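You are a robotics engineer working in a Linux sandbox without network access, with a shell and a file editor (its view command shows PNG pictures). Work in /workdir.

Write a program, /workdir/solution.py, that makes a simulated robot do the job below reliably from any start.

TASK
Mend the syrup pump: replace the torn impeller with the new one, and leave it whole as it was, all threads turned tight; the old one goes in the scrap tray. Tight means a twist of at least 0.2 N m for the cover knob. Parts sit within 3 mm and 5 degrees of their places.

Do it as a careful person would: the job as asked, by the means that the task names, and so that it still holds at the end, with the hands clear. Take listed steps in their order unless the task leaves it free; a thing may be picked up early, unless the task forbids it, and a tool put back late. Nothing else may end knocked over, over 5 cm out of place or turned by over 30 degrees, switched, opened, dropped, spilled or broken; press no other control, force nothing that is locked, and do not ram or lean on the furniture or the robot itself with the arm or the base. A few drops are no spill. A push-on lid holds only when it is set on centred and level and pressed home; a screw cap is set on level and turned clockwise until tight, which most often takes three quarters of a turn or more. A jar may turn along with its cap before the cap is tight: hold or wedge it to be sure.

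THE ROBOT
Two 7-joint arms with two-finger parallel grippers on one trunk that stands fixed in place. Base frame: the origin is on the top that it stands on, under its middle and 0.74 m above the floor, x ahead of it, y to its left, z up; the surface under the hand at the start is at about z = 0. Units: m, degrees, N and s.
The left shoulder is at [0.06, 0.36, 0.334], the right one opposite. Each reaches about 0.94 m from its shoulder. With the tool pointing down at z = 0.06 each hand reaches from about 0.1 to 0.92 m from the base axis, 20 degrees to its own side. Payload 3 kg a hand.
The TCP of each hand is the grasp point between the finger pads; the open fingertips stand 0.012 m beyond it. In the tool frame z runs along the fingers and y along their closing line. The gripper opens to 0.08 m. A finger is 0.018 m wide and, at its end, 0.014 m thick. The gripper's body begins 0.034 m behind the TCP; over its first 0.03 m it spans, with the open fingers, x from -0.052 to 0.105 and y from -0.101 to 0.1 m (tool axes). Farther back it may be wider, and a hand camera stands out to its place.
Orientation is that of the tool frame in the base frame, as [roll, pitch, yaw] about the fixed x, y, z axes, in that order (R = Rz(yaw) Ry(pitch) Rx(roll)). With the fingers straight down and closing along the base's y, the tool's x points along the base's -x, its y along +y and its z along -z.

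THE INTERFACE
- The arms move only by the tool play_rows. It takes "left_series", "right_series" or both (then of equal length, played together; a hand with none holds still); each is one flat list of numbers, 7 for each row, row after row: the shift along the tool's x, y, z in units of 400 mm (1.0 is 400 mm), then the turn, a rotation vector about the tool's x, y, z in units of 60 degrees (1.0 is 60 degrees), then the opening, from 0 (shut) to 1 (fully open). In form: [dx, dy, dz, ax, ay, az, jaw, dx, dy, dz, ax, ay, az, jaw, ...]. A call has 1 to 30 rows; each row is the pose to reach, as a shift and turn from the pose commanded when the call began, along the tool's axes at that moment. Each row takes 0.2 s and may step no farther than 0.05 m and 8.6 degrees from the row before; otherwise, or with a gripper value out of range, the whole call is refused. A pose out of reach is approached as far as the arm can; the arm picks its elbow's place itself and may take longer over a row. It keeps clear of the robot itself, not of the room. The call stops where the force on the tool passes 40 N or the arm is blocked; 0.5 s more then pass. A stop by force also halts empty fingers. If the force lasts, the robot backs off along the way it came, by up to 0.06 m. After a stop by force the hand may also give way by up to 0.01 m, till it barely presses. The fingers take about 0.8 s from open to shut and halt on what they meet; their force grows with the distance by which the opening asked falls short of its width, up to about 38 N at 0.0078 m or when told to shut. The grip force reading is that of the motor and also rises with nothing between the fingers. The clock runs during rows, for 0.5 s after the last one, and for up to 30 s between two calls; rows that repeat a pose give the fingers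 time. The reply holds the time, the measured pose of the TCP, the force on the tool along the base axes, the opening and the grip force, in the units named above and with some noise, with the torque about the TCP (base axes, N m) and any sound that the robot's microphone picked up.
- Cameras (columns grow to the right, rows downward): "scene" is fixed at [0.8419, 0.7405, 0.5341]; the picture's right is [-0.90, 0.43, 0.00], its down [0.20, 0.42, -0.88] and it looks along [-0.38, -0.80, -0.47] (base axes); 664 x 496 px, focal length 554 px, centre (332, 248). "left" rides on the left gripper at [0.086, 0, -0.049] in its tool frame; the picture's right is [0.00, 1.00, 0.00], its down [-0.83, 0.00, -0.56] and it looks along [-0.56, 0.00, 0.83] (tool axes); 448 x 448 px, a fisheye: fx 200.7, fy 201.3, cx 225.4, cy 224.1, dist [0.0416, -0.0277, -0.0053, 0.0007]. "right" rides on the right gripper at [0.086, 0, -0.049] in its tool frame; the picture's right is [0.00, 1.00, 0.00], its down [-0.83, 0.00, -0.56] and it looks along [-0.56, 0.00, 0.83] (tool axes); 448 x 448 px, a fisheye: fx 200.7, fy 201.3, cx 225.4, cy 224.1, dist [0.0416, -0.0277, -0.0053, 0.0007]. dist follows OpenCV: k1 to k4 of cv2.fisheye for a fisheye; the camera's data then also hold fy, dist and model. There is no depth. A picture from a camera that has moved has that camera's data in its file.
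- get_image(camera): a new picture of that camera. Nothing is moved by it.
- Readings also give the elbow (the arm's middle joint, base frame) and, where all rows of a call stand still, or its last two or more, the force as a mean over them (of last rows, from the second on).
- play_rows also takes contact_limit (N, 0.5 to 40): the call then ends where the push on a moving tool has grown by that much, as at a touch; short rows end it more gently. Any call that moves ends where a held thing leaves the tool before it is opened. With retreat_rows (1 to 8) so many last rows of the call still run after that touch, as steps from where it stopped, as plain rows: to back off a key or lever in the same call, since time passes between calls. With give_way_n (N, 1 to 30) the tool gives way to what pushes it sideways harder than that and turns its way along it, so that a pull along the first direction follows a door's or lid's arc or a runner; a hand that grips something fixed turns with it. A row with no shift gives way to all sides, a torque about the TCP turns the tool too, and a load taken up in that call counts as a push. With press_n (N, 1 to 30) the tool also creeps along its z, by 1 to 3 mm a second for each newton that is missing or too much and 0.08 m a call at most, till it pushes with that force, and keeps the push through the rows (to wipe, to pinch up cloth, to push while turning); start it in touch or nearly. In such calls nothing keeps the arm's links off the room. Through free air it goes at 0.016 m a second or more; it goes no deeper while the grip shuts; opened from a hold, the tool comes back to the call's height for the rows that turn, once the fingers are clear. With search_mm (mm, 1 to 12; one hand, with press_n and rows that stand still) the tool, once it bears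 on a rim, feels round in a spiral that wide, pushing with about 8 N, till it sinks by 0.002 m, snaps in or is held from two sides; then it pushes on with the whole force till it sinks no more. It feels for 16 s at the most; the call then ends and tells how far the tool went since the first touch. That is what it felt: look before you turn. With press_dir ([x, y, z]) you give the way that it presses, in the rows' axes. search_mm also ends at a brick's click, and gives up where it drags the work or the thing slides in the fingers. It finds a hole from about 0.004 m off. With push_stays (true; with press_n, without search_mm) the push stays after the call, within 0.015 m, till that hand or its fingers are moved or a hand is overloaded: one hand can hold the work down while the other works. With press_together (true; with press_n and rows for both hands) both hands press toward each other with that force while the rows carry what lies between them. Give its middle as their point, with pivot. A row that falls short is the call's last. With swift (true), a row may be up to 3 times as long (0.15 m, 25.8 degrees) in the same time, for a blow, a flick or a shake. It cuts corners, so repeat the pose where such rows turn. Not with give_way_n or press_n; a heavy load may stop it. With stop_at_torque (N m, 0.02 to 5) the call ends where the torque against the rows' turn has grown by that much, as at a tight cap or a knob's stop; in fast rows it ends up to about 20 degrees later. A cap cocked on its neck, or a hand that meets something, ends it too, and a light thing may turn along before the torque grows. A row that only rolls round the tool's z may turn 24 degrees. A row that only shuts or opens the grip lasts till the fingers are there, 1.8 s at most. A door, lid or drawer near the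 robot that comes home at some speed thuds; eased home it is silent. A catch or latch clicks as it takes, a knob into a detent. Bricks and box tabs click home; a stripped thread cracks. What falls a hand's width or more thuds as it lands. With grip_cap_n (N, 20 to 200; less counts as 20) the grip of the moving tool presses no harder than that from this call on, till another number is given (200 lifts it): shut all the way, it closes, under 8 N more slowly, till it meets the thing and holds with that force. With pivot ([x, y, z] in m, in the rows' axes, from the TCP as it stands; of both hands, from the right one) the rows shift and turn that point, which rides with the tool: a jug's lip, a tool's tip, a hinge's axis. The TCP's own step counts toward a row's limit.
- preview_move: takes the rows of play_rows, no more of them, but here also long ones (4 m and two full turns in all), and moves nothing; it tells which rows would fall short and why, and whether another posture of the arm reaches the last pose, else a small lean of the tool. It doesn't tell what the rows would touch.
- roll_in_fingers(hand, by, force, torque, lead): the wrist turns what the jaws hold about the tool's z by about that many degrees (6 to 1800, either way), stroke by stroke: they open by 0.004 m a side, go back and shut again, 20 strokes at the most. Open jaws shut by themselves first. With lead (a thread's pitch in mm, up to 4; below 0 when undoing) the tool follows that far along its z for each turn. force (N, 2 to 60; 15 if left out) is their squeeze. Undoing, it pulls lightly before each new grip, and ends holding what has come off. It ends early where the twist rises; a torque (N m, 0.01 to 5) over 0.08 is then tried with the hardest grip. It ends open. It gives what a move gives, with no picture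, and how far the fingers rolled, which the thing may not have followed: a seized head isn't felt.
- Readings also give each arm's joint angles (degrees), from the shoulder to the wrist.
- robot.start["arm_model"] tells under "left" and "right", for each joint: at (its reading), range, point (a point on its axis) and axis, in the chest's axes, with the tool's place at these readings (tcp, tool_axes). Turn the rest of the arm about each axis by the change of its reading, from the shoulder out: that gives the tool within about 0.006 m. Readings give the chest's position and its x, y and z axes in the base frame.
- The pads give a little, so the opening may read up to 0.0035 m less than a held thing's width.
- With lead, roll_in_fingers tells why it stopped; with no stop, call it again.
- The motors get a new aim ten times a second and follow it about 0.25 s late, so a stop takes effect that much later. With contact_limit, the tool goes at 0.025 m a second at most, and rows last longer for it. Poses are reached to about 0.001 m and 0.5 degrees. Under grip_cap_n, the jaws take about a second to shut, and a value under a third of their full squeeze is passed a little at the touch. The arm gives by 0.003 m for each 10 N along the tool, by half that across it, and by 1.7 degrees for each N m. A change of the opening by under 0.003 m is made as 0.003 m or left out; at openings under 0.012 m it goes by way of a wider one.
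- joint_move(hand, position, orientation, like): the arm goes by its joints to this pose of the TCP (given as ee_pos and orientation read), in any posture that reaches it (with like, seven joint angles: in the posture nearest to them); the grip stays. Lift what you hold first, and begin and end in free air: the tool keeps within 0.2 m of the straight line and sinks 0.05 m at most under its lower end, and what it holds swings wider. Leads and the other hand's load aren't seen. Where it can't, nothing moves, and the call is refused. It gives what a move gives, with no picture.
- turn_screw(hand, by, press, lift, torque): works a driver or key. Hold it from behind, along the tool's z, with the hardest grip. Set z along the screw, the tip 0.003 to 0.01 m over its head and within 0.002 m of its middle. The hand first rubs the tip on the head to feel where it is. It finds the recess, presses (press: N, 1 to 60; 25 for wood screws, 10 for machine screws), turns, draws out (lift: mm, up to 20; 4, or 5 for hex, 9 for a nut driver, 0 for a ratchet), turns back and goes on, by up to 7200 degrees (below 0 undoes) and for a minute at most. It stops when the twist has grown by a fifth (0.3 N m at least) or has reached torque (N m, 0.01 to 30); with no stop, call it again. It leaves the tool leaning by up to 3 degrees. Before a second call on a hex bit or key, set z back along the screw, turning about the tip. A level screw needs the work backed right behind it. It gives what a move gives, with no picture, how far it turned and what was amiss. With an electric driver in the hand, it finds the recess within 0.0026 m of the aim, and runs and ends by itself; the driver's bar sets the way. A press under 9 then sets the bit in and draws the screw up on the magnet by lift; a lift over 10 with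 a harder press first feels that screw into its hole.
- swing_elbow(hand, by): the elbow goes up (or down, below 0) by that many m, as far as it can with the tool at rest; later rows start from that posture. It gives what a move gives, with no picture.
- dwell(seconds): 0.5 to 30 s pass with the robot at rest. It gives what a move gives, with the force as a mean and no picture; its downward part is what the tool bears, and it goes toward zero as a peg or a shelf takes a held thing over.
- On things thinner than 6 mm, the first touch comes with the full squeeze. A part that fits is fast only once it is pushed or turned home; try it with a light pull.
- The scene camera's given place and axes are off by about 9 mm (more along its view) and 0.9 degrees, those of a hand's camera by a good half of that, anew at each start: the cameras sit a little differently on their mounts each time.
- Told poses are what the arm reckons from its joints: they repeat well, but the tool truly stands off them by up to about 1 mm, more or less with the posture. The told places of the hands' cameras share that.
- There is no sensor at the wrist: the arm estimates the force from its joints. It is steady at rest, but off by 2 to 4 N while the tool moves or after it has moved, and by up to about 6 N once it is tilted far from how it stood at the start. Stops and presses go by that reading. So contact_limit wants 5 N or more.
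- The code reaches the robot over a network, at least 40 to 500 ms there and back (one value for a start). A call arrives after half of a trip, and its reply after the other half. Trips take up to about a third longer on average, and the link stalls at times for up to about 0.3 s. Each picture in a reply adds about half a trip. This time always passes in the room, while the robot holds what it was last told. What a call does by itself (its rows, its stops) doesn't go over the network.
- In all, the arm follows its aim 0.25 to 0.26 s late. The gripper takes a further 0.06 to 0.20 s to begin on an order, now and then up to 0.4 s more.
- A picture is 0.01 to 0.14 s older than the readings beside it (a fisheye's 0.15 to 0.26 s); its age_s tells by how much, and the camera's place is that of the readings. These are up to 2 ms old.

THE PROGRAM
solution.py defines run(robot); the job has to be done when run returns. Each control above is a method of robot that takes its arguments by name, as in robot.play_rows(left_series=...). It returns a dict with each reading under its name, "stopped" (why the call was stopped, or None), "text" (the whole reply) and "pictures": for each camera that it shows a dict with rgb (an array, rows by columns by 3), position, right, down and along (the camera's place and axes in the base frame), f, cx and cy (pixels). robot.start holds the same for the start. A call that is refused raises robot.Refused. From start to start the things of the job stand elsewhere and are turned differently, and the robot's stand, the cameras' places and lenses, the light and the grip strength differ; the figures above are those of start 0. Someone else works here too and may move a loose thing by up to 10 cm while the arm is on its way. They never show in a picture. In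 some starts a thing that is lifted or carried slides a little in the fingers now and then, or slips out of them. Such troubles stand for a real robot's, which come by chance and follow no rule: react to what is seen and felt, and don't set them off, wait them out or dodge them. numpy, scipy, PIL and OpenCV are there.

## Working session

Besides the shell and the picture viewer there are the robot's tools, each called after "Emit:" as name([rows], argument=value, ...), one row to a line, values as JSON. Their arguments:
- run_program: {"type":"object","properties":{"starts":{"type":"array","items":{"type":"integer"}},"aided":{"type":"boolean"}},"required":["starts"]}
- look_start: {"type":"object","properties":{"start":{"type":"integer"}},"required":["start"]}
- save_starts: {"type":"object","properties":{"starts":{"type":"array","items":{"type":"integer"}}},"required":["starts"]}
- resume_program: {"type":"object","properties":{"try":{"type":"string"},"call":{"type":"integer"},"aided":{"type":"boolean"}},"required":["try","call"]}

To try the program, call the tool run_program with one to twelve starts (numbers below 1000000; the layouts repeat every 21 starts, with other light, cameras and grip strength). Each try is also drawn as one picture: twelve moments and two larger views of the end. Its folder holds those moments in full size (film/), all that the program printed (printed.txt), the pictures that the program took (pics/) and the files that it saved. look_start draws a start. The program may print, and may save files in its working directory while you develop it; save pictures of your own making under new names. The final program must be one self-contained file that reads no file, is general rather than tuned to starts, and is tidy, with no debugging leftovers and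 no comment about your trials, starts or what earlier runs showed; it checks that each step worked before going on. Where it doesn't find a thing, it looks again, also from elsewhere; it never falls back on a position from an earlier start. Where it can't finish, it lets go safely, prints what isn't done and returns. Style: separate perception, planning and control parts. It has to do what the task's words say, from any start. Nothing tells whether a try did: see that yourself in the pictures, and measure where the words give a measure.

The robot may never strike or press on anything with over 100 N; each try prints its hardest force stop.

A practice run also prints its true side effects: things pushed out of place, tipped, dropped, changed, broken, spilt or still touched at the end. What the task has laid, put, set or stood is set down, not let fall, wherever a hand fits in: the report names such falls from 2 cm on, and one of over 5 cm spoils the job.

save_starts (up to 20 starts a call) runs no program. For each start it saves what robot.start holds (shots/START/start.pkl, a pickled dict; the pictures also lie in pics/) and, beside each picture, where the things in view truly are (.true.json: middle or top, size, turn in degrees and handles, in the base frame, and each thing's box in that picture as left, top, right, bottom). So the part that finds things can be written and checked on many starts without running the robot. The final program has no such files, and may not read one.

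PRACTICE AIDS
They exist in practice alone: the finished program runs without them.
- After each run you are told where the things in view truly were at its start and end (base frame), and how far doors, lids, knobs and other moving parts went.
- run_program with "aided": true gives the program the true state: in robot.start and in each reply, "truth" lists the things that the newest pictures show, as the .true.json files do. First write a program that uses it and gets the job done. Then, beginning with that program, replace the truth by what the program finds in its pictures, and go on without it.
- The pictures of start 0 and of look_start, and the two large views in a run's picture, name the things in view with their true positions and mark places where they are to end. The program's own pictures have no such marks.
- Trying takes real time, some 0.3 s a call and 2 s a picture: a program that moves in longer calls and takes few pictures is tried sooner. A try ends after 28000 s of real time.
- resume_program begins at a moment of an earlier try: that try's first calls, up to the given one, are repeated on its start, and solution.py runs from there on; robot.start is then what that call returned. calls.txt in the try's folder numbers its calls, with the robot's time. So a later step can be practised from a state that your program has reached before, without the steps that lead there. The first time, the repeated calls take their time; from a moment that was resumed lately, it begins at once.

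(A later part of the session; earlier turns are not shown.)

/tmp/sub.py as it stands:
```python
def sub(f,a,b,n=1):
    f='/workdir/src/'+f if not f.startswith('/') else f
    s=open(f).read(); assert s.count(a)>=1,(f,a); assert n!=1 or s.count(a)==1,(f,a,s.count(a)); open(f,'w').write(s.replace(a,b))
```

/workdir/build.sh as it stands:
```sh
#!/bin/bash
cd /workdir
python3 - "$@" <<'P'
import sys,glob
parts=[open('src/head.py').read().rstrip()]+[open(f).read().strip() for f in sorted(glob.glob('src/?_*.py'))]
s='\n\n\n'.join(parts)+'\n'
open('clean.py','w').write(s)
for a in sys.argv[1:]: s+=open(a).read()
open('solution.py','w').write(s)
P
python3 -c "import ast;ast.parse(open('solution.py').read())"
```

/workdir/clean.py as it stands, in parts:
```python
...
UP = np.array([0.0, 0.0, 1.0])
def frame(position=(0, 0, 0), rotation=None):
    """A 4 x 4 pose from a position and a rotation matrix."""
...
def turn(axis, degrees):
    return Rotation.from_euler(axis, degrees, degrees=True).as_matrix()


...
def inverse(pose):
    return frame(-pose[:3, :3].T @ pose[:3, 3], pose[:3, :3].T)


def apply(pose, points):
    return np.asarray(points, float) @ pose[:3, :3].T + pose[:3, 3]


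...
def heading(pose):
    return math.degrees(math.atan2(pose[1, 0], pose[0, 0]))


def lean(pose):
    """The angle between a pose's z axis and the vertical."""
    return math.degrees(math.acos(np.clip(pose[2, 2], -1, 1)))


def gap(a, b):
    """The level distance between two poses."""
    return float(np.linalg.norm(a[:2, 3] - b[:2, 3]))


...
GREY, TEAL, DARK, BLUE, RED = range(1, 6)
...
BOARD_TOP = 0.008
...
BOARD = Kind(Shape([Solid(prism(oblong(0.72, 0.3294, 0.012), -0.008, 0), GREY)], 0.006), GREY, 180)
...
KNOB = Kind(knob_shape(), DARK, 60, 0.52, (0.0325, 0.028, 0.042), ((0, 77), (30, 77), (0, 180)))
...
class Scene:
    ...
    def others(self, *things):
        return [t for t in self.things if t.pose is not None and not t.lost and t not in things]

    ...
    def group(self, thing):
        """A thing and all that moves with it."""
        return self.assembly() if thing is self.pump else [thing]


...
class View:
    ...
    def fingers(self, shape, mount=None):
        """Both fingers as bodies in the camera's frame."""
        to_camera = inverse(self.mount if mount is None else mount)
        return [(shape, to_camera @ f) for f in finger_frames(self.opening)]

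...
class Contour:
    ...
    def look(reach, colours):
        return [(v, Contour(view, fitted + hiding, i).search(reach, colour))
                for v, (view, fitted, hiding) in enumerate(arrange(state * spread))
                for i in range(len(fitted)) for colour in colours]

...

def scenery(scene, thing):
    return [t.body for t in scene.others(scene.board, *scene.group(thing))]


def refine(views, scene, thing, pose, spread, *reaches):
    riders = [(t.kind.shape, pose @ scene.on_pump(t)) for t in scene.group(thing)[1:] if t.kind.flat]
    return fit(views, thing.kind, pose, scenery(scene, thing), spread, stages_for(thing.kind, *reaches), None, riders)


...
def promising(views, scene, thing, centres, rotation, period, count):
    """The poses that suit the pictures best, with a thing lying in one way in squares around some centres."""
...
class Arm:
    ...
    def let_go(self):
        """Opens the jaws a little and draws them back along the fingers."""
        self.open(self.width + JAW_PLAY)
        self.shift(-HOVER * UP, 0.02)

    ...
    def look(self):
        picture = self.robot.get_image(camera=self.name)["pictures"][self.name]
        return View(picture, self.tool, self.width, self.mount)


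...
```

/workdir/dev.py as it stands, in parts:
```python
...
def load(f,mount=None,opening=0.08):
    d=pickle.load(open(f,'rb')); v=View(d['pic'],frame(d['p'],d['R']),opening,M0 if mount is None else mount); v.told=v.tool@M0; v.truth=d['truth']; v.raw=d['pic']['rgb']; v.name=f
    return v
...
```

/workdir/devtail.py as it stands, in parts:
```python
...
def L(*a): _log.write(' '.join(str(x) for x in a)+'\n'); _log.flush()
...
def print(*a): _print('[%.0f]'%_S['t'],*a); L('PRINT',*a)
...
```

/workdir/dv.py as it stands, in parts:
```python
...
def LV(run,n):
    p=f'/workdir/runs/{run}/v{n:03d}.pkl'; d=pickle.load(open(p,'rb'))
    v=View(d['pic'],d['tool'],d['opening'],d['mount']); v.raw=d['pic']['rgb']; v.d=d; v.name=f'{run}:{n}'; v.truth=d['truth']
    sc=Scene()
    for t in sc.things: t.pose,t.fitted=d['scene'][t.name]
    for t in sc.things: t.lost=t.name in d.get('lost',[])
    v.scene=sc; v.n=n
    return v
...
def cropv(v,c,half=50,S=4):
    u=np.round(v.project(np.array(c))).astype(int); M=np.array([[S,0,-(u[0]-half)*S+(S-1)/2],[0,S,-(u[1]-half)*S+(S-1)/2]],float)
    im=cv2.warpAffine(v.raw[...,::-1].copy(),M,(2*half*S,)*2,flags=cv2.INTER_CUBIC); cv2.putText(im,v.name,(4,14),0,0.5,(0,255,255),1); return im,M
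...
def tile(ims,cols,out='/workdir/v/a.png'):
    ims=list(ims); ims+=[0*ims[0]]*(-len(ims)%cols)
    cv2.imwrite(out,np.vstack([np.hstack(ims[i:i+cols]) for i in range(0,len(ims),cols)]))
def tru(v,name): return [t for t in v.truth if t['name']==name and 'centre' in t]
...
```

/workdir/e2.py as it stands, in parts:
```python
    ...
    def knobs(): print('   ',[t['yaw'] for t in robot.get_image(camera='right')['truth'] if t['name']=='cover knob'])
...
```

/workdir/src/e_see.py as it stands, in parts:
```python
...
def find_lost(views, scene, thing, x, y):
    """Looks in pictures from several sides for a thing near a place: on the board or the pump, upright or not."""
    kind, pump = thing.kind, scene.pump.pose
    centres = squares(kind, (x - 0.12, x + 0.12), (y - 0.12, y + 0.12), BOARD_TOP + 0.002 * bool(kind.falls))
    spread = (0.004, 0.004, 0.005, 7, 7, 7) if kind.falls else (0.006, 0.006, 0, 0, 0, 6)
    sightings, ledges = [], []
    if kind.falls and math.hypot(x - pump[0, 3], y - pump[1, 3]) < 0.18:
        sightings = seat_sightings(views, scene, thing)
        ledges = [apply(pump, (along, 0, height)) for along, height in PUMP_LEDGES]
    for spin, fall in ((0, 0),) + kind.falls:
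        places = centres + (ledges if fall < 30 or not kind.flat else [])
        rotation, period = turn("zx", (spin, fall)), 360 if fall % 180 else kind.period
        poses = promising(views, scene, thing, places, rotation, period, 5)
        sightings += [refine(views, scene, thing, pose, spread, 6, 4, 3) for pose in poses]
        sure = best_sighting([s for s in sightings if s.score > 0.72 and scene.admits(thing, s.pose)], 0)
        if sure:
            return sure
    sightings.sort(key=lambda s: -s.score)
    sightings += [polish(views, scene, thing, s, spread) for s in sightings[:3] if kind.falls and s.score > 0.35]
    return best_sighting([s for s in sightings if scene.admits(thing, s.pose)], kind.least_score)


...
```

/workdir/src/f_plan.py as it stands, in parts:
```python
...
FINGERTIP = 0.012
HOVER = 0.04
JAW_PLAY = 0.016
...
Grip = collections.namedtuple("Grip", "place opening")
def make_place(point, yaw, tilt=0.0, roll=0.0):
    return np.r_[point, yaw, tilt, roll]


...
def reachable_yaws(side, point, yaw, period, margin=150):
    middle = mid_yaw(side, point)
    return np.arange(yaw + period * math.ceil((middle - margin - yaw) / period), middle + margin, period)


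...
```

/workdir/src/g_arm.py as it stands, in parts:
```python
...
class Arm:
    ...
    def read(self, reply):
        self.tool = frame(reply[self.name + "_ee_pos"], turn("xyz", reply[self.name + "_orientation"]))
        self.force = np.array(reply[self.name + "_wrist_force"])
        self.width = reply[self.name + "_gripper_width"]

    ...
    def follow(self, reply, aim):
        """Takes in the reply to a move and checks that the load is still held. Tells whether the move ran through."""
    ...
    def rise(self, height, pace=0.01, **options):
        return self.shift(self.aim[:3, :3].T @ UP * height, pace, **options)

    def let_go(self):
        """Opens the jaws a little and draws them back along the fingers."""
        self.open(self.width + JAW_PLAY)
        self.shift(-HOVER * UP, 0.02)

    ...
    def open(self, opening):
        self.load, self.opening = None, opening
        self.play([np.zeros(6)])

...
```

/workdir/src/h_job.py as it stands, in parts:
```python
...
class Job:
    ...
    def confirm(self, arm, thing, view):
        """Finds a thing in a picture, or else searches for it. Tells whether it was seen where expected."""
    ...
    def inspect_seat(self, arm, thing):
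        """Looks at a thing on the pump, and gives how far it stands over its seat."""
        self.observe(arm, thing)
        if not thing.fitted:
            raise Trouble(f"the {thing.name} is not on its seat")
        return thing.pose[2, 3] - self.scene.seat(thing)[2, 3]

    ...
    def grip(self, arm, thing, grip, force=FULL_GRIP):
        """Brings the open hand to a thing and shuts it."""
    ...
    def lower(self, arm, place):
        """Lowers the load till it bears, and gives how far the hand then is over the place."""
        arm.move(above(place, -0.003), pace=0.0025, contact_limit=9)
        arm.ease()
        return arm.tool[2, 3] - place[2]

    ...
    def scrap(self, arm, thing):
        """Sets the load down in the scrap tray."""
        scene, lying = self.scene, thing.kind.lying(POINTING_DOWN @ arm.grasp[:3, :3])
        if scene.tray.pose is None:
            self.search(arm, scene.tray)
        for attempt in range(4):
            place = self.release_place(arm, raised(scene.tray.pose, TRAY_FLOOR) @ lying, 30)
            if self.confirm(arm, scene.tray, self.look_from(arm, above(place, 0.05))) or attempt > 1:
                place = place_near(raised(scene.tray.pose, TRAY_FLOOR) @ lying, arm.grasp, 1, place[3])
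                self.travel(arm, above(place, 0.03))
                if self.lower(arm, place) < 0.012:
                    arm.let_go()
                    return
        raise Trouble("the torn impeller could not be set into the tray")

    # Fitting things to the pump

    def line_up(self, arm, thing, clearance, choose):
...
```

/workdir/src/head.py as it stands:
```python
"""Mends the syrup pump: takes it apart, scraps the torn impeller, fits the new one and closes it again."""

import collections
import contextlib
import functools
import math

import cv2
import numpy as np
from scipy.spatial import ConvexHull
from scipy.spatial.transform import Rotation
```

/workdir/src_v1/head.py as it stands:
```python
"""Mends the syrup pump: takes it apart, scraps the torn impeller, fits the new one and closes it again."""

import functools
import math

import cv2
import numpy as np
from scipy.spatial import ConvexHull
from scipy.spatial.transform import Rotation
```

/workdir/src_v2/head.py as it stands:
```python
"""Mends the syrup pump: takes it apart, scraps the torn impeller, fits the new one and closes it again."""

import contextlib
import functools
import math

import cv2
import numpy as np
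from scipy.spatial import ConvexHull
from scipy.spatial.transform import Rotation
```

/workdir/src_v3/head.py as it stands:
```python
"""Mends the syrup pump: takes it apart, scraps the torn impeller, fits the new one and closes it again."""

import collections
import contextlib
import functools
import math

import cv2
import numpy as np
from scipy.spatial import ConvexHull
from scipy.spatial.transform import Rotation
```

```bash
cd /workdir && cat > /tmp/g1.py <<'E'
exec(open('/workdir/dv.py').read())
V=[LV('024_start5',n) for n in (20,21,22)]
for v in V: print(tru(v,'cover knob'), v.tool[:3,3])
sc=V[0].scene; print(sc.board.pose, sc.knobs[0].pose)
ims=[]
for v in V:
    t=[t for t in tru(v,'cover knob') if t['centre'][2]<.05]
    ims.append(cropv(v,t[0]['centre'] if t else (.347,.15,.014),56,4)[0])
tile(ims,3)
E
python3 /tmp/g1.py
```

```text
[{'name': 'cover knob', 'centre': [0.347, 0.15, 0.012], 'size': [0.028, 0.028, 0.032], 'yaw': -108.0, 'tilt': 76, 'foot_top_z': [-0.008, 0.032]}, {'name': 'cover knob', 'centre': [0.525, 0.066, 0.124], 'size': [0.028, 0.028, 0.032], 'yaw': 90.0, 'tilt': 0, 'foot_top_z': [0.108, 0.14]}] [0.42 0.12 0.23]
[{'name': 'cover knob', 'centre': [0.347, 0.15, 0.012], 'size': [0.028, 0.028, 0.032], 'yaw': -108.0, 'tilt': 76, 'foot_top_z': [-0.008, 0.032]}, {'name': 'cover knob', 'centre': [0.525, 0.066, 0.124], 'size': [0.028, 0.028, 0.032], 'yaw': 90.0, 'tilt': 0, 'foot_top_z': [0.108, 0.14]}] [0.42 0.12 0.23]
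[{'name': 'cover knob', 'centre': [0.347, 0.15, 0.012], 'size': [0.028, 0.028, 0.032], 'yaw': -108.0, 'tilt': 76, 'foot_top_z': [-0.008, 0.032]}, {'name': 'cover knob', 'centre': [0.525, 0.066, 0.124], 'size': [0.028, 0.028, 0.032], 'yaw': 90.0, 'tilt': 0, 'foot_top_z': [0.108, 0.14]}] [0.42 0.12 0.23]
[[ 0.   -1.    0.    0.53]
 [ 1.    0.    0.    0.02]
 [ 0.    0.    1.    0.01]
 [ 0.    0.    0.    1.  ]] [[-0.98  0.01  0.21  0.39]
 [-0.21 -0.21 -0.96  0.12]
 [ 0.04 -0.98  0.21  0.13]
 [ 0.    0.    0.    1.  ]]
```

View /workdir/v/a.png

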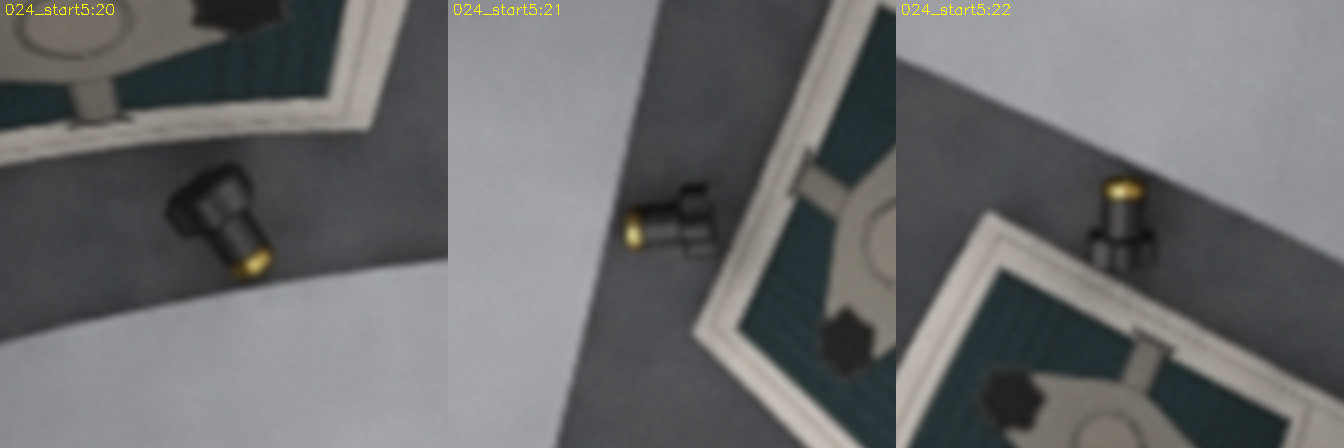

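```bash
cd /workdir && cat > /tmp/g2.py <<'E'
exec(open('/workdir/dv.py').read())
V=[LV('024_start5',n) for n in (20,21,22)]
sc=V[0].scene; th=sc.knobs[0]; import copy
for col in (DARK,None):
  for h in (0.010,0.002):
    k=copy.copy(KNOB); k.colour=col; th.kind=k
    for spin,fall in KNOB.falls[:2]:
        ps=promising(V,sc,th,[(0.33,0.18,h)],turn('zx',(spin,fall)),360,5)
        ss=[refine(V,sc,th,p,(0.004,0.004,0.005,7,7,7),6,4,3) for p in ps]
        print(col,h,spin,[(round(s.score,2),(apply(s.pose,k.middle)*1e3).round().tolist()) for s in sorted(ss,key=lambda s:-s.score)[:3]])
E
python3 /tmp/g2.py
```

```text
3 0.01 0 [(np.float64(0.36), [354.0, 149.0, 23.0]), (np.float64(0.32), [354.0, 137.0, 22.0]), (np.float64(0.14), [270.0, 168.0, 21.0])]
3 0.01 30 [(np.float64(0.39), [355.0, 147.0, 22.0]), (np.float64(0.33), [354.0, 138.0, 24.0]), (np.float64(0.12), [269.0, 169.0, 23.0])]
3 0.002 0 [(np.float64(0.37), [352.0, 151.0, 15.0]), (np.float64(0.31), [362.0, 134.0, 13.0]), (np.float64(0.3), [351.0, 140.0, 14.0])]
3 0.002 30 [(np.float64(0.47), [353.0, 140.0, 15.0]), (np.float64(0.42), [352.0, 151.0, 17.0]), (np.float64(0.34), [334.0, 147.0, 17.0])]
None 0.01 0 [(np.float64(0.33), [352.0, 152.0, 22.0]), (np.float64(0.32), [351.0, 136.0, 23.0]), (np.float64(0.31), [298.0, 140.0, 23.0])]
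None 0.01 30 [(np.float64(0.44), [351.0, 152.0, 26.0]), (np.float64(0.39), [300.0, 128.0, 24.0]), (np.float64(0.32), [299.0, 143.0, 24.0])]
None 0.002 0 [(np.float64(0.45), [352.0, 150.0, 15.0]), (np.float64(0.38), [352.0, 140.0, 15.0]), (np.float64(0.36), [308.0, 188.0, 13.0])]
None 0.002 30 [(np.float64(0.55), [348.0, 149.0, 13.0]), (np.float64(0.44), [294.0, 129.0, 14.0]), (np.float64(0.37), [333.0, 149.0, 14.0])]
```

```bash
cd /workdir && cat /tmp/sub.py && cp -r src src_v4 && python3 - <<'E'
exec(open('/tmp/sub.py').read())
sub('src/e_see.py','''    spread = (0.004, 0.004, 0.005, 7, 7, 7) if kind.falls else (0.006, 0.006, 0, 0, 0, 6)
    sightings, ledges''','''    inset = -(abs(apply(inverse(scene.board.pose), centres)[:, :2]) - BOARD.shape.corners.max(0)[:2]).max(1)
    centres += [centre - BOARD_TOP * UP for centre in np.array(centres)[inset < 0.05] if kind.falls]
    spread = (0.004, 0.004, 0.005, 7, 7, 7) if kind.falls else (0.006, 0.006, 0, 0, 0, 6)
    sightings, ledges''')
sub('src/e_see.py','near a place: on the board or the pump, upright or not.','near a place: on the board, beside it or on the pump.')
sub('src/g_arm.py','''        """Opens the jaws a little and draws them back along the fingers."""
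        self.open(self.width + JAW_PLAY)
''','''        """Opens the jaws wider than all that lies between them, and draws them back along the fingers."""
        x, y, z = apply(self.grasp, self.load.kind.shape.skin).T if self.load else np.zeros((3, 1))
        between = abs(y[(abs(x) < 0.012) & (z < FINGERTIP)])
        self.open(max(self.width + JAW_PLAY, 2 * between.max(initial=0) + 0.006))
''')
E
cat > /tmp/g3.py <<'E'
exec(open('/workdir/dv.py').read())
V=[LV('024_start5',n) for n in (20,21,22)]
sc=V[0].scene; th=sc.knobs[0]
t0=time.process_time(); s=find_lost(V,sc,th,*th.pose[:2,3]); print(s and (s.score,apply(s.pose,KNOB.middle)*1e3,lean(s.pose)),time.process_time()-t0)
E
python3 /tmp/g3.py
```

```text
def sub(f,a,b,n=1):
    f='/workdir/src/'+f if not f.startswith('/') else f
    s=open(f).read(); assert s.count(a)>=1,(f,a); assert n!=1 or s.count(a)==1,(f,a,s.count(a)); open(f,'w').write(s.replace(a,b))
None 10.809103584999999Traceback (most recent call last):
  File "<stdin>", line 2, in <module>
  File "<string>", line 3, in sub
FileNotFoundError: [Errno 2] No such file or directory: '/workdir/src/src/e_see.py'
```

```bash
cd /workdir && python3 - <<'E'
exec(open('/tmp/sub.py').read())
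sub('e_see.py','''    spread = (0.004, 0.004, 0.005, 7, 7, 7) if kind.falls else (0.006, 0.006, 0, 0, 0, 6)
    sightings, ledges''','''    inset = -(abs(apply(inverse(scene.board.pose), centres)[:, :2]) - BOARD.shape.corners.max(0)[:2]).max(1)
    centres += [centre - BOARD_TOP * UP for centre in np.array(centres)[inset < 0.05] if kind.falls]
    spread = (0.004, 0.004, 0.005, 7, 7, 7) if kind.falls else (0.006, 0.006, 0, 0, 0, 6)
    sightings, ledges''')
sub('e_see.py','near a place: on the board or the pump, upright or not.','near a place: on the board, beside it or on the pump.')
sub('g_arm.py','''        """Opens the jaws a little and draws them back along the fingers."""
        self.open(self.width + JAW_PLAY)
''','''        """Opens the jaws wider than all that lies between them, and draws them back along the fingers."""
        x, y, z = apply(self.grasp, self.load.kind.shape.skin).T if self.load else np.zeros((3, 1))
        between = abs(y[(abs(x) < 0.012) & (z < FINGERTIP)])
        self.open(max(self.width + JAW_PLAY, 2 * between.max(initial=0) + 0.006))
''')
E
python3 /tmp/g3.py; time python3 /tmp/f2.py
```

```text
None 12.98753043
('016_start11', 47, 'cover') 0.81 lean 178/178 fit False err [ 0.2 -0.1 -0.4] 27s yelev 1
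('016_start4', 10, 'cover') 0.81 lean 65/65 fit False err [ 0.5  0.5 -0.7] 23s yelev 62
('016_start10', 35, 'wear plate') 0.92 lean 90/90 fit False err [0.7 0.5 0.5] 24s yelev 77
('018_start16', 10, 'cover') 0.86 lean 58/58 fit False err [ 0.2 -0.  -1.1] 30s yelev 56
('018_start19', 48, 'wear plate') 0.92 lean 34/34 fit False err [ 0.5  0.4 -0.5] 12s yelev 10
('018_start18', 77, 'cover') 0.91 lean 178/178 fit False err [ 0.1  0.9 -0.6] 36s yelev 2
('016_start19', 17, 'left knob') 0.69 lean 0/0 fit False err [0.1 0.  0.7] 12s yelev -0
('016_start18', 16, 'left knob') 0.74 lean 78/78 fit False err [-0.3  0.2 -0.7] 6s yelev 78
('016_start15', 6, 'right knob') 0.87 lean 180/180 fit False err [-0.8 -0.1 -1.4] 10s yelev 0
('016_start11', 16, 'wear plate') 0.83 lean 4/4 fit False err [ 0.4 -0.1  0.2] 1s yelev 0
('016_start10', 10, 'cover') 0.86 lean 6/6 fit False err [ 1.2  1.1 -0.5] 2s yelev 0
('016_start30', 35, 'wear plate') 0.95 lean 0/0 fit False err [ 0.3 -0.7 -0.1] 4s yelev -0
('016_start15', 42, 'torn impeller') 0.68 lean 6/0 fit True err [-1.  -0.3 -0. ] 23s yelev -1
('018_start1', 34, 'torn impeller') 0.78 lean 91/91 fit False err [ 0.7 -1.3 -0.1] 19s yelev 87
('019_start8', 18, 'cover') 0.79 lean 129/129 fit False err [-0.3 -0.6  0.1] 28s yelev 51
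('019_start10', 28, 'new impeller') 0.76 lean 119/119 fit False err [ 0.2 -0.  -1.9] 11s yelev 49
('019_start11', 24, 'wear plate') 0.79 lean 6/6 fit False err [ 0.5 -0.7 -0.3] 3s yelev 5
('019_start3', 16, 'left knob') 0.81 lean 179/179 fit False err [-1.2 -0.8  0.8] 10s yelev -0
real	2m23.276s
user	4m42.086s
sys	0m0.709s
```

```bash
cd /workdir && cat > devtight.py <<'E'

# ---- development: cross-check of the knobs' tightness ----
_mend=Job.mend
def _m(s):
    _mend(s); arm=s.right
    for knob in s.scene.knobs:
        def yaw():
            s.inspect_seat(arm,knob)
            t=min((t for t in _S['truth'] if t['name']=='cover knob' and 'centre' in t),key=lambda t:np.linalg.norm(t['centre'][:2]-knob.pose[:2,3])); return t['yaw']
        out=[yaw()]
        for tq in (0.25,0.4,0.6):
            point=apply(knob.pose,(0,0,KNOB.grip_height)); yaws=reachable_yaws(arm.side,point,heading(knob.pose),60,158)
            s.grip(arm,knob,Grip(make_place(point,yaws[len(yaws)//2+1]),KNOB.opening))
            r=arm.robot.roll_in_fingers(hand='right',by=40,force=30,torque=tq,lead=1); L('ROLL',tq,r['text'][:600]); arm.follow(r,None)
            arm.open(KNOB.opening); arm.rise(HOVER,pace=.02); out.append(yaw())
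        print('TIGHT',knob.name,out)
Job.mend=_m
E
./build.sh devtail.py devtight.py
```

```text
(no output)
```

Emit:
run_program(starts=[1,6,10,14], aided=true)

```text
start 1: the program ran to its end; ended at 834 s after 395 calls; force stops 0; side effects: none; picture: runs/025_start1/film.png
truly, at the start (base frame, m): new impeller middle [0.398, 0.136, 0.026], turned 39.0 degrees; wear plate middle [0.525, 0.02, 0.096], turned 90.0 degrees; pump cover middle [0.525, 0.02, 0.113], turned 90.0 degrees; cover knob middle [0.525, -0.026, 0.124], turned 90.0 degrees; cover knob middle [0.525, 0.066, 0.124], turned 90.0 degrees; scrap tray top [0.535, 0.3, 0.012], turned 90.0 degrees; scrap tray middle [0.535, 0.3, 0.02], turned 90.0 degrees; stapler middle [0.34, 0.66, 0.176], turned -100.0 degrees; stapler arm middle [0.34, 0.659, 0.201], turned to -0.0 degrees (shut 0.0, open 9.0); tape dispenser middle [0.55, 0.65, 0.196], turned -90.0 degrees; syrup pump leaflet middle [0.199, 0.067, 0.133], turned 101.0 degrees; syrup pump middle [0.525, 0.02, 0.062], turned 90.0 degrees; syrup pump board middle [0.535, 0.02, 0.008], turned 90.0 degrees
truly, at the end (base frame, m): new impeller middle [0.525, 0.02, 0.09], turned 149.0 degrees; wear plate middle [0.526, 0.021, 0.096], turned 90.0 degrees; pump cover middle [0.525, 0.02, 0.113], turned 90.0 degrees; cover knob middle [0.525, -0.026, 0.124], turned -21.0 degrees; cover knob middle [0.525, 0.066, 0.124], turned -76.0 degrees; torn impeller middle [0.536, 0.301, 0.03], turned 90.0 degrees; scrap tray top [0.535, 0.3, 0.012], turned 90.0 degrees; tape dispenser middle [0.55, 0.65, 0.196], turned -90.0 degrees; scrap tray middle [0.535, 0.3, 0.02], turned 90.0 degrees; cheesecloth middle [0.27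, -0.409, 0.028], its own corners [[0.286, -0.39, 0.009], [0.327, -0.301, 0.005], [0.294, -0.473, 0.03], [0.23, -0.557, 0.001]], 21% lying open
truly, parts that move: stapler arm turns from 0 (shut) to 9 (open) degrees: -0 at the start, -0 to -0 on the way, -0 at the end
[762] TIGHT right knob [-9.0, -7.0, -3.0, -21.0]
[829] TIGHT left knob [-63.0, -58.0, -61.0, -76.0]
[834] The pump is mended.

start 6: the program ran to its end; ended at 983 s after 448 calls; force stops 0; side effects: none; picture: runs/025_start6/film.png
truly, at the start (base frame, m): new impeller middle [0.426, 0.162, 0.026], turned -69.0 degrees; wear plate middle [0.525, 0.02, 0.096], turned 90.0 degrees; pump cover middle [0.525, 0.02, 0.113], turned 90.0 degrees; cover knob middle [0.525, -0.026, 0.124], turned 90.0 degrees; cover knob middle [0.525, 0.066, 0.124], turned 90.0 degrees; scrap tray top [0.535, 0.3, 0.012], turned 90.0 degrees; scrap tray middle [0.535, 0.3, 0.02], turned 90.0 degrees; tape dispenser middle [0.55, 0.65, 0.196], turned -90.0 degrees; syrup pump middle [0.525, 0.02, 0.062], turned 90.0 degrees; syrup pump board middle [0.535, 0.02, 0.008], turned 90.0 degrees; stapler middle [0.34, 0.66, 0.176], turned -100.0 degrees
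truly, at the end (base frame, m): new impeller middle [0.524, 0.02, 0.091], turned 91.0 degrees; wear plate middle [0.524, 0.02, 0.096], turned 90.0 degrees; pump cover middle [0.524, 0.02, 0.113], turned 90.0 degrees; cover knob middle [0.524, -0.026, 0.124], turned -10.0 degrees; cover knob middle [0.524, 0.066, 0.124], turned -62.0 degrees; torn impeller middle [0.536, 0.3, 0.03], turned 89.0 degrees; scrap tray top [0.535, 0.3, 0.012], turned 90.0 degrees; scrap tray middle [0.535, 0.3, 0.02], turned 90.0 degrees; cheesecloth middle [0.27, -0.409, 0.028], its own corners [[0.286, -0.39, 0.009], [0.327, -0.301, 0.005], [0.294, -0.473, 0.03], [0.23, -0.557, 0.001]], 21% lying open
[910] TIGHT right knob [-9.0, -9.0, -10.0, -10.0]
[978] TIGHT left knob [-62.0, -62.0, -62.0, -62.0]
[983] The pump is mended.

start 10: the program ran to its end; ended at 1038 s after 462 calls; force stops 0; side effects: none; picture: runs/025_start10/film.png
truly, at the start (base frame, m): new impeller middle [0.424, -0.019, 0.026], turned 164.0 degrees; wear plate middle [0.525, 0.02, 0.096], turned 90.0 degrees; pump cover middle [0.525, 0.02, 0.113], turned 90.0 degrees; cover knob middle [0.525, -0.026, 0.124], turned 90.0 degrees; cover knob middle [0.525, 0.066, 0.124], turned 90.0 degrees; scrap tray top [0.535, 0.3, 0.012], turned 90.0 degrees; scrap tray middle [0.535, 0.3, 0.02], turned 90.0 degrees; syrup pump middle [0.525, 0.02, 0.062], turned 90.0 degrees; stapler middle [0.34, 0.66, 0.176], turned -100.0 degrees; stapler arm middle [0.34, 0.659, 0.201], turned to -0.0 degrees (shut 0.0, open 9.0); syrup pump board middle [0.535, 0.02, 0.008], turned 90.0 degrees; tape dispenser middle [0.55, 0.65, 0.196], turned -90.0 degrees; syrup pump leaflet middle [0.2, 0.066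, 0.133], turned 92.0 degrees
truly, at the end (base frame, m): new impeller middle [0.526, 0.02, 0.09], turned 150.0 degrees; wear plate middle [0.526, 0.02, 0.096], turned 90.0 degrees; pump cover middle [0.526, 0.02, 0.113], turned 90.0 degrees; cover knob middle [0.525, -0.026, 0.124], turned -15.0 degrees; cover knob middle [0.526, 0.066, 0.124], turned -69.0 degrees; torn impeller middle [0.536, 0.302, 0.03], turned 90.0 degrees; scrap tray top [0.536, 0.3, 0.012], turned 90.0 degrees; scrap tray middle [0.536, 0.3, 0.02], turned 90.0 degrees; cheesecloth middle [0.27, -0.409, 0.028], its own corners [[0.286, -0.39, 0.009], [0.327, -0.301, 0.005], [0.294, -0.473, 0.03], [0.23, -0.557, 0.001]], 21% lying open
truly, parts that move: stapler arm turns from 0 (shut) to 9 (open) degrees: -0 at the start, -0 to -0 on the way, -0 at the end
[910] TIGHT right knob [-14.0, -14.0, -14.0, -15.0]
[1032] TIGHT left knob [-69.0, -69.0, -69.0, -69.0]
[1038] The pump is mended.

start 14: the program ran to its end; ended at 865 s after 393 calls; force stops 0; side effects: none; picture: runs/025_start14/film.png
truly, at the start (base frame, m): new impeller middle [0.476, 0.18, 0.026], turned 157.0 degrees; wear plate middle [0.525, 0.02, 0.096], turned 90.0 degrees; pump cover middle [0.525, 0.02, 0.113], turned 90.0 degrees; cover knob middle [0.525, -0.026, 0.124], turned 90.0 degrees; cover knob middle [0.525, 0.066, 0.124], turned 90.0 degrees; scrap tray top [0.535, 0.3, 0.012], turned 90.0 degrees; syrup pump middle [0.525, 0.02, 0.062], turned 90.0 degrees; syrup pump board middle [0.535, 0.02, 0.008], turned 90.0 degrees; scrap tray middle [0.535, 0.3, 0.02], turned 90.0 degrees; syrup pump leaflet middle [0.218, 0.065, 0.133], turned 83.0 degrees; tape dispenser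 middle [0.55, 0.65, 0.196], turned -90.0 degrees; stapler arm middle [0.34, 0.658, 0.201], turned to -0.0 degrees (shut 0.0, open 9.0)
truly, at the end (base frame, m): new impeller middle [0.526, 0.019, 0.091], turned 150.0 degrees; wear plate middle [0.526, 0.02, 0.096], turned 90.0 degrees; pump cover middle [0.526, 0.019, 0.113], turned 90.0 degrees; cover knob middle [0.526, -0.026, 0.124], turned -13.0 degrees; cover knob middle [0.526, 0.066, 0.124], turned -64.0 degrees; torn impeller middle [0.536, 0.301, 0.03], turned 89.0 degrees; scrap tray top [0.536, 0.3, 0.012], turned 90.0 degrees; tape dispenser middle [0.55, 0.65, 0.196], turned -90.0 degrees; scrap tray middle [0.536, 0.3, 0.02], turned 90.0 degrees; cheesecloth middle [0.27, -0.409, 0.028], its own corners [[0.286, -0.391, 0.009], [0.327, -0.301, 0.005], [0.294, -0.474, 0.03], [0.23, -0.557, 0.001]], 21% lying open
truly, parts that move: stapler arm turns from 0 (shut) to 9 (open) degrees: -0 at the start, -0 to -0 on the way, -0 at the end
[789] TIGHT right knob [-12.0, -12.0, -13.0, -13.0]
[860] TIGHT left knob [-64.0, -61.0, -64.0, -64.0]
[865] The pump is mended.
```

```bash
cd /workdir && for s in 1 6; do grep -A3 "^ROLL" runs/025_start$s/log.txt | grep -vE "^ +#|^--" | cut -c1-330 | head -24; done; for s in 1 6 10 14; do grep -c . runs/025_start$s/log.txt; done
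```

```text
ROLL 0.25 time: 708.7
left_ee_pos: [0.4594, 0.4199, 0.3285]
left_orientation: [-179.7, 0.0, -179.7]
left_wrist_force: [-0.6, -0.6, 1.3]
ROLL 0.4 time: 731.9
left_ee_pos: [0.4594, 0.4199, 0.3285]
left_orientation: [-179.7, 0.1, -179.7]
left_wrist_force: [-0.5, -0.7, 1.3]
ROLL 0.6 time: 758.1
left_ee_pos: [0.4594, 0.4199, 0.3285]
left_orientation: [-179.7, 0.1, -179.7]
left_wrist_force: [-0.6, -1.0, 0.9]
ROLL 0.25 time: 783.2
left_ee_pos: [0.4594, 0.4199, 0.3285]
left_orientation: [-179.7, 0.0, -179.7]
left_wrist_force: [-0.5, -0.8, 1.3]
ROLL 0.4 time: 808.8
left_ee_pos: [0.4594, 0.4199, 0.3285]
left_orientation: [-179.7, 0.0, -179.7]
left_wrist_force: [-0.4, -0.8, 1.3]
ROLL 0.6 time: 825.9
left_ee_pos: [0.4594, 0.4199, 0.3285]
left_orientation: [-179.7, 0.0, -179.7]
left_wrist_force: [-0.8, -0.4, 1.1]
ROLL 0.25 time: 863.2
left_ee_pos: [0.4607, 0.4198, 0.3306]
left_orientation: [-179.9, -0.2, 179.8]
left_wrist_force: [-1.6, -0.4, -0.9]
ROLL 0.4 time: 888.2
left_ee_pos: [0.4607, 0.4198, 0.3306]
left_orientation: [-179.9, -0.2, 179.8]
left_wrist_force: [-1.5, -0.4, -0.9]
ROLL 0.6 time: 906.6
left_ee_pos: [0.4606, 0.4199, 0.3306]
left_orientation: [-179.9, -0.2, 179.8]
left_wrist_force: [-1.4, -0.7, -0.7]
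ROLL 0.25 time: 931.6
left_ee_pos: [0.4607, 0.4197, 0.3306]
left_orientation: [-179.9, -0.2, 179.7]
left_wrist_force: [-1.1, -1.2, -0.6]
ROLL 0.4 time: 957.1
left_ee_pos: [0.4607, 0.4197, 0.3306]
left_orientation: [-179.9, -0.2, 179.8]
left_wrist_force: [-1.1, -1.1, -0.7]
ROLL 0.6 time: 974.8
left_ee_pos: [0.4607, 0.4197, 0.3306]
left_orientation: [-179.9, -0.2, 179.8]
left_wrist_force: [-1.1, -1.1, -0.4]
596
664
686
594
```

```bash
cd /workdir && python3 - <<'E'
exec(open('/tmp/sub.py').read())
sub('e_see.py','''def scenery(scene, thing):
    return [t.body for t in scene.others(scene.board, *scene.group(thing))]''','''def scenery(scene, thing):
    """The bodies that may hide a thing. The open tray is none of them."""
    return [t.body for t in scene.others(scene.board, scene.tray, *scene.group(thing))]''')
sub('h_job.py','''                if self.lower(arm, place) < 0.012:
                    arm.let_go()
                    return
        raise''','''                if self.lower(arm, place) < 0.012:
                    arm.let_go()
                    self.confirm(arm, thing, arm.look())
                    if gap(frame(apply(thing.pose, thing.kind.middle)), scene.tray.pose) < 0.04:
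                        return
                    break
        raise''')
E
./build.sh devtail.py && python3 - <<'E'
import ast,re,collections
s=open('/workdir/clean.py').read(); t=ast.parse(s)
defs=[n.name for n in ast.walk(t) if isinstance(n,(ast.FunctionDef,ast.ClassDef))]
for n in t.body:
    if isinstance(n,ast.Assign):
        for x in n.targets: defs+=[m.id for m in ast.walk(x) if isinstance(m,ast.Name)]
use=collections.Counter([n.id for n in ast.walk(t) if isinstance(n,ast.Name) and isinstance(n.ctx,ast.Load)]+[n.attr for n in ast.walk(t) if isinstance(n,ast.Attribute) and isinstance(n.ctx,ast.Load)])
print('unused',[d for d in defs if not use[d]])
print('attrs',{n.attr for n in ast.walk(t) if isinstance(n,ast.Attribute) and isinstance(n.ctx,ast.Store) and not use[n.attr]})
for f in ast.walk(t):
    if isinstance(f,ast.FunctionDef):
        ld={n.id for n in ast.walk(f) if isinstance(n,ast.Name) and isinstance(n.ctx,ast.Load)}
        st={n.id for n in ast.walk(f) if isinstance(n,ast.Name) and isinstance(n.ctx,ast.Store)}|{a.arg for a in f.args.args}
        if st-ld-{'_','self'}: print(f.name,st-ld-{'_','self'})
print(max(len(l) for l in s.split('\n')),s.count('\n'))
E
```

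```text
unused ['__init__', '__init__', '__init__', '__init__', '__init__', '__init__', '__init__', '__init__', '__init__', '__init__', '__init__']
attrs set()
flange_grip {'scene'}
120 1821
```

Emit:
run_program(starts=[101,104,107,110,113,116])

```text
start 101: the program ran to its end; ended at 1003 s after 477 calls; force stops 0; side effects: none; picture: runs/026_start101/film.png
truly, at the start (base frame, m): new impeller middle [0.622, 0.014, 0.026], turned 165.0 degrees; wear plate middle [0.525, 0.02, 0.096], turned 90.0 degrees; pump cover middle [0.525, 0.02, 0.113], turned 90.0 degrees; cover knob middle [0.525, -0.026, 0.124], turned 90.0 degrees; cover knob middle [0.525, 0.066, 0.124], turned 90.0 degrees; scrap tray top [0.535, 0.3, 0.012], turned 90.0 degrees; scrap tray middle [0.535, 0.3, 0.02], turned 90.0 degrees; tape dispenser middle [0.55, 0.65, 0.196], turned -90.0 degrees; syrup pump middle [0.525, 0.02, 0.062], turned 90.0 degrees; syrup pump board middle [0.535, 0.02, 0.008], turned 90.0 degrees
truly, at the end (base frame, m): new impeller middle [0.525, 0.019, 0.09], turned 91.0 degrees; wear plate middle [0.524, 0.02, 0.096], turned 89.0 degrees; pump cover middle [0.525, 0.019, 0.113], turned 90.0 degrees; cover knob middle [0.524, -0.027, 0.124], turned 166.0 degrees; cover knob middle [0.525, 0.065, 0.124], turned -63.0 degrees; torn impeller middle [0.535, 0.301, 0.03], turned 90.0 degrees; scrap tray top [0.535, 0.3, 0.012], turned 90.0 degrees; scrap tray middle [0.535, 0.3, 0.02], turned 90.0 degrees; cheesecloth middle [0.27, -0.409, 0.028], its own corners [[0.286, -0.391, 0.009], [0.327, -0.301, 0.005], [0.294, -0.474, 0.03], [0.23, -0.557, 0.001]], 21% lying open
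truly, parts that move: stapler arm turns from 0 (shut) to 9 (open) degrees: -0 at the start, -0 to -0 on the way, -0 at the end
[478] Setback: the wear plate slipped out of the fingers.
[534] Setback: the cover slipped out of the fingers.
[1003] The pump is mended.

start 104: the program ran to its end; ended at 839 s after 423 calls; force stops 0; side effects: none; picture: runs/026_start104/film.png
truly, at the start (base frame, m): new impeller middle [0.524, 0.198, 0.026], turned -127.0 degrees; wear plate middle [0.525, 0.02, 0.096], turned 90.0 degrees; pump cover middle [0.525, 0.02, 0.113], turned 90.0 degrees; cover knob middle [0.525, -0.026, 0.124], turned 90.0 degrees; cover knob middle [0.525, 0.066, 0.124], turned 90.0 degrees; scrap tray top [0.535, 0.3, 0.012], turned 90.0 degrees; scrap tray middle [0.535, 0.3, 0.02], turned 90.0 degrees; syrup pump middle [0.525, 0.02, 0.062], turned 90.0 degrees; syrup pump board middle [0.535, 0.02, 0.008], turned 90.0 degrees; tape dispenser middle [0.55, 0.65, 0.196], turned -90.0 degrees; stapler middle [0.34, 0.66, 0.176], turned -100.0 degrees; stapler arm middle [0.34, 0.659, 0.201], turned to -0.0 degrees (shut 0.0, open 9.0); syrup pump leaflet middle [0.229, -0.007, 0.133], turned 97.0 degrees
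truly, at the end (base frame, m): new impeller middle [0.521, 0.022, 0.09], turned -90.0 degrees; wear plate middle [0.522, 0.022, 0.096], turned 90.0 degrees; pump cover middle [0.52, 0.023, 0.113], turned 90.0 degrees; cover knob middle [0.521, -0.024, 0.124], turned -14.0 degrees; cover knob middle [0.521, 0.068, 0.124], turned -62.0 degrees; torn impeller middle [0.535, 0.302, 0.03], turned 89.0 degrees; scrap tray top [0.535, 0.3, 0.012], turned 90.0 degrees; tape dispenser middle [0.55, 0.65, 0.196], turned -90.0 degrees; stapler arm middle [0.34, 0.659, 0.201], turned to -0.0 degrees (shut 0.0, open 9.0); stapler middle [0.34, 0.66, 0.176], turned -100.0 degrees; scrap tray middle [0.535, 0.3, 0.02], turned 90.0 degrees; cheesecloth middle [0.27, -0.409, 0.028], its own corners [[0.286, -0.39, 0.009], [0.327, -0.301, 0.005], [0.294, -0.473, 0.03], [0.23, -0.557, 0.001]], 21% lying open
truly, parts that move: stapler arm turns from 0 (shut) to 9 (open) degrees: -0 at the start, -0 to -0 on the way, -0 at the end
[411] Setback: the new impeller is not home.
[439] Setback: the new impeller is not home.
[480] Setback: the new impeller does not go onto the shaft.
[839] The pump is mended.

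start 107: the program ran to its end; ended at 674 s after 330 calls; force stops 0; side effects: none; picture: runs/026_start107/film.png
truly, at the start (base frame, m): new impeller middle [0.409, 0.25, 0.026], turned 173.0 degrees; wear plate middle [0.525, 0.02, 0.096], turned 90.0 degrees; pump cover middle [0.525, 0.02, 0.113], turned 90.0 degrees; cover knob middle [0.525, -0.026, 0.124], turned 90.0 degrees; cover knob middle [0.525, 0.066, 0.124], turned 90.0 degrees; scrap tray top [0.535, 0.3, 0.012], turned 90.0 degrees; syrup pump middle [0.525, 0.02, 0.062], turned 90.0 degrees; tape dispenser middle [0.55, 0.65, 0.196], turned -90.0 degrees; stapler arm middle [0.34, 0.658, 0.201], turned to -0.0 degrees (shut 0.0, open 9.0); stapler middle [0.34, 0.66, 0.176], turned -100.0 degrees; syrup pump board middle [0.535, 0.02, 0.008], turned 90.0 degrees; scrap tray middle [0.535, 0.3, 0.02], turned 90.0 degrees; syrup pump leaflet middle [0.212, 0.049, 0.133], turned 82.0 degrees
truly, at the end (base frame, m): new impeller middle [0.525, 0.02, 0.09], turned -91.0 degrees; wear plate middle [0.526, 0.02, 0.096], turned 90.0 degrees; pump cover middle [0.526, 0.02, 0.113], turned 90.0 degrees; cover knob middle [0.525, -0.026, 0.124], turned -74.0 degrees; cover knob middle [0.525, 0.066, 0.124], turned -62.0 degrees; torn impeller middle [0.533, 0.301, 0.03], turned 90.0 degrees; scrap tray top [0.535, 0.3, 0.012], turned 90.0 degrees; scrap tray middle [0.535, 0.3, 0.02], turned 90.0 degrees; cheesecloth middle [0.27, -0.409, 0.028], its own corners [[0.286, -0.391, 0.009], [0.327, -0.301, 0.005], [0.294, -0.474, 0.03], [0.23, -0.557, 0.001]], 21% lying open
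truly, parts that move: stapler arm turns from 0 (shut) to 9 (open) degrees: -0 at the start, -0 to -0 on the way, -0 at the end
[674] The pump is mended.

start 110: the program ran to its end; ended at 718 s after 349 calls; force stops 0; side effects: none; picture: runs/026_start110/film.png
truly, at the start (base frame, m): new impeller middle [0.561, 0.172, 0.026], turned -45.0 degrees; wear plate middle [0.525, 0.02, 0.096], turned 90.0 degrees; pump cover middle [0.525, 0.02, 0.113], turned 90.0 degrees; cover knob middle [0.525, -0.026, 0.124], turned 90.0 degrees; cover knob middle [0.525, 0.066, 0.124], turned 90.0 degrees; scrap tray top [0.535, 0.3, 0.012], turned 90.0 degrees; scrap tray middle [0.535, 0.3, 0.02], turned 90.0 degrees; syrup pump middle [0.525, 0.02, 0.062], turned 90.0 degrees; syrup pump board middle [0.535, 0.02, 0.008], turned 90.0 degrees; tape dispenser middle [0.55, 0.65, 0.196], turned -90.0 degrees
truly, at the end (base frame, m): new impeller middle [0.526, 0.02, 0.09], turned -28.0 degrees; wear plate middle [0.526, 0.021, 0.096], turned 90.0 degrees; pump cover middle [0.526, 0.02, 0.113], turned 90.0 degrees; cover knob middle [0.526, -0.026, 0.124], turned -13.0 degrees; cover knob middle [0.526, 0.066, 0.124], turned -65.0 degrees; torn impeller middle [0.536, 0.303, 0.03], turned 89.0 degrees; scrap tray top [0.535, 0.3, 0.012], turned 90.0 degrees; tape dispenser middle [0.55, 0.65, 0.196], turned -90.0 degrees; scrap tray middle [0.535, 0.3, 0.02], turned 90.0 degrees; cheesecloth middle [0.27, -0.409, 0.028], its own corners [[0.286, -0.39, 0.009], [0.327, -0.301, 0.005], [0.294, -0.473, 0.03], [0.23, -0.557, 0.001]], 21% lying open
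[718] The pump is mended.

start 113: the program ran to its end; ended at 723 s after 363 calls; force stops 0; side effects: none; picture: runs/026_start113/film.png
truly, at the start (base frame, m): new impeller middle [0.403, 0.097, 0.026], turned -2.0 degrees; wear plate middle [0.475, -0.03, 0.096], turned 90.0 degrees; pump cover middle [0.475, -0.03, 0.113], turned 90.0 degrees; cover knob middle [0.475, -0.076, 0.124], turned 90.0 degrees; cover knob middle [0.475, 0.016, 0.124], turned 90.0 degrees; scrap tray top [0.485, 0.25, 0.012], turned 90.0 degrees; syrup pump middle [0.475, -0.03, 0.062], turned 90.0 degrees; syrup pump board middle [0.485, -0.03, 0.008], turned 90.0 degrees; tape dispenser middle [0.5, 0.6, 0.196], turned -90.0 degrees; scrap tray middle [0.485, 0.25, 0.02], turned 90.0 degrees
truly, at the end (base frame, m): new impeller middle [0.475, -0.031, 0.09], turned -29.0 degrees; wear plate middle [0.475, -0.03, 0.096], turned 90.0 degrees; pump cover middle [0.474, -0.031, 0.113], turned 90.0 degrees; cover knob middle [0.474, -0.076, 0.124], turned -14.0 degrees; cover knob middle [0.475, 0.016, 0.124], turned -69.0 degrees; torn impeller middle [0.484, 0.252, 0.03], turned 89.0 degrees; scrap tray top [0.485, 0.25, 0.012], turned 90.0 degrees; scrap tray middle [0.485, 0.25, 0.02], turned 90.0 degrees; cheesecloth middle [0.22, -0.459, 0.028], its own corners [[0.236, -0.44, 0.009], [0.277, -0.351, 0.005], [0.244, -0.523, 0.03], [0.18, -0.607, 0.001]], 21% lying open
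[722] The pump is mended.

start 116: the program ran to its end; ended at 834 s after 375 calls; force stops 0; side effects: none; picture: runs/026_start116/film.png
truly, at the start (base frame, m): new impeller middle [0.385, -0.026, 0.026], turned -88.0 degrees; wear plate middle [0.475, -0.03, 0.096], turned 90.0 degrees; pump cover middle [0.475, -0.03, 0.113], turned 90.0 degrees; cover knob middle [0.475, -0.076, 0.124], turned 90.0 degrees; cover knob middle [0.475, 0.016, 0.124], turned 90.0 degrees; scrap tray top [0.485, 0.25, 0.012], turned 90.0 degrees; tape dispenser middle [0.5, 0.6, 0.196], turned -90.0 degrees; syrup pump middle [0.475, -0.03, 0.062], turned 90.0 degrees; scrap tray middle [0.485, 0.25, 0.02], turned 90.0 degrees; syrup pump board middle [0.485, -0.03, 0.008], turned 90.0 degrees
truly, at the end (base frame, m): new impeller middle [0.475, -0.03, 0.09], turned -30.0 degrees; wear plate middle [0.475, -0.03, 0.096], turned 90.0 degrees; pump cover middle [0.476, -0.031, 0.113], turned 90.0 degrees; cover knob middle [0.475, -0.076, 0.124], turned -68.0 degrees; cover knob middle [0.475, 0.016, 0.124], turned -62.0 degrees; torn impeller middle [0.484, 0.252, 0.03], turned 90.0 degrees; scrap tray top [0.485, 0.25, 0.012], turned 90.0 degrees; tape dispenser middle [0.5, 0.6, 0.196], turned -90.0 degrees; scrap tray middle [0.485, 0.25, 0.02], turned 90.0 degrees; cheesecloth middle [0.22, -0.459, 0.028], its own corners [[0.236, -0.44, 0.009], [0.277, -0.351, 0.005], [0.244, -0.523, 0.03], [0.18, -0.607, 0.001]], 21% lying open
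[678] Setback: the right knob slipped out of the fingers.
[834] The pump is mended.
```

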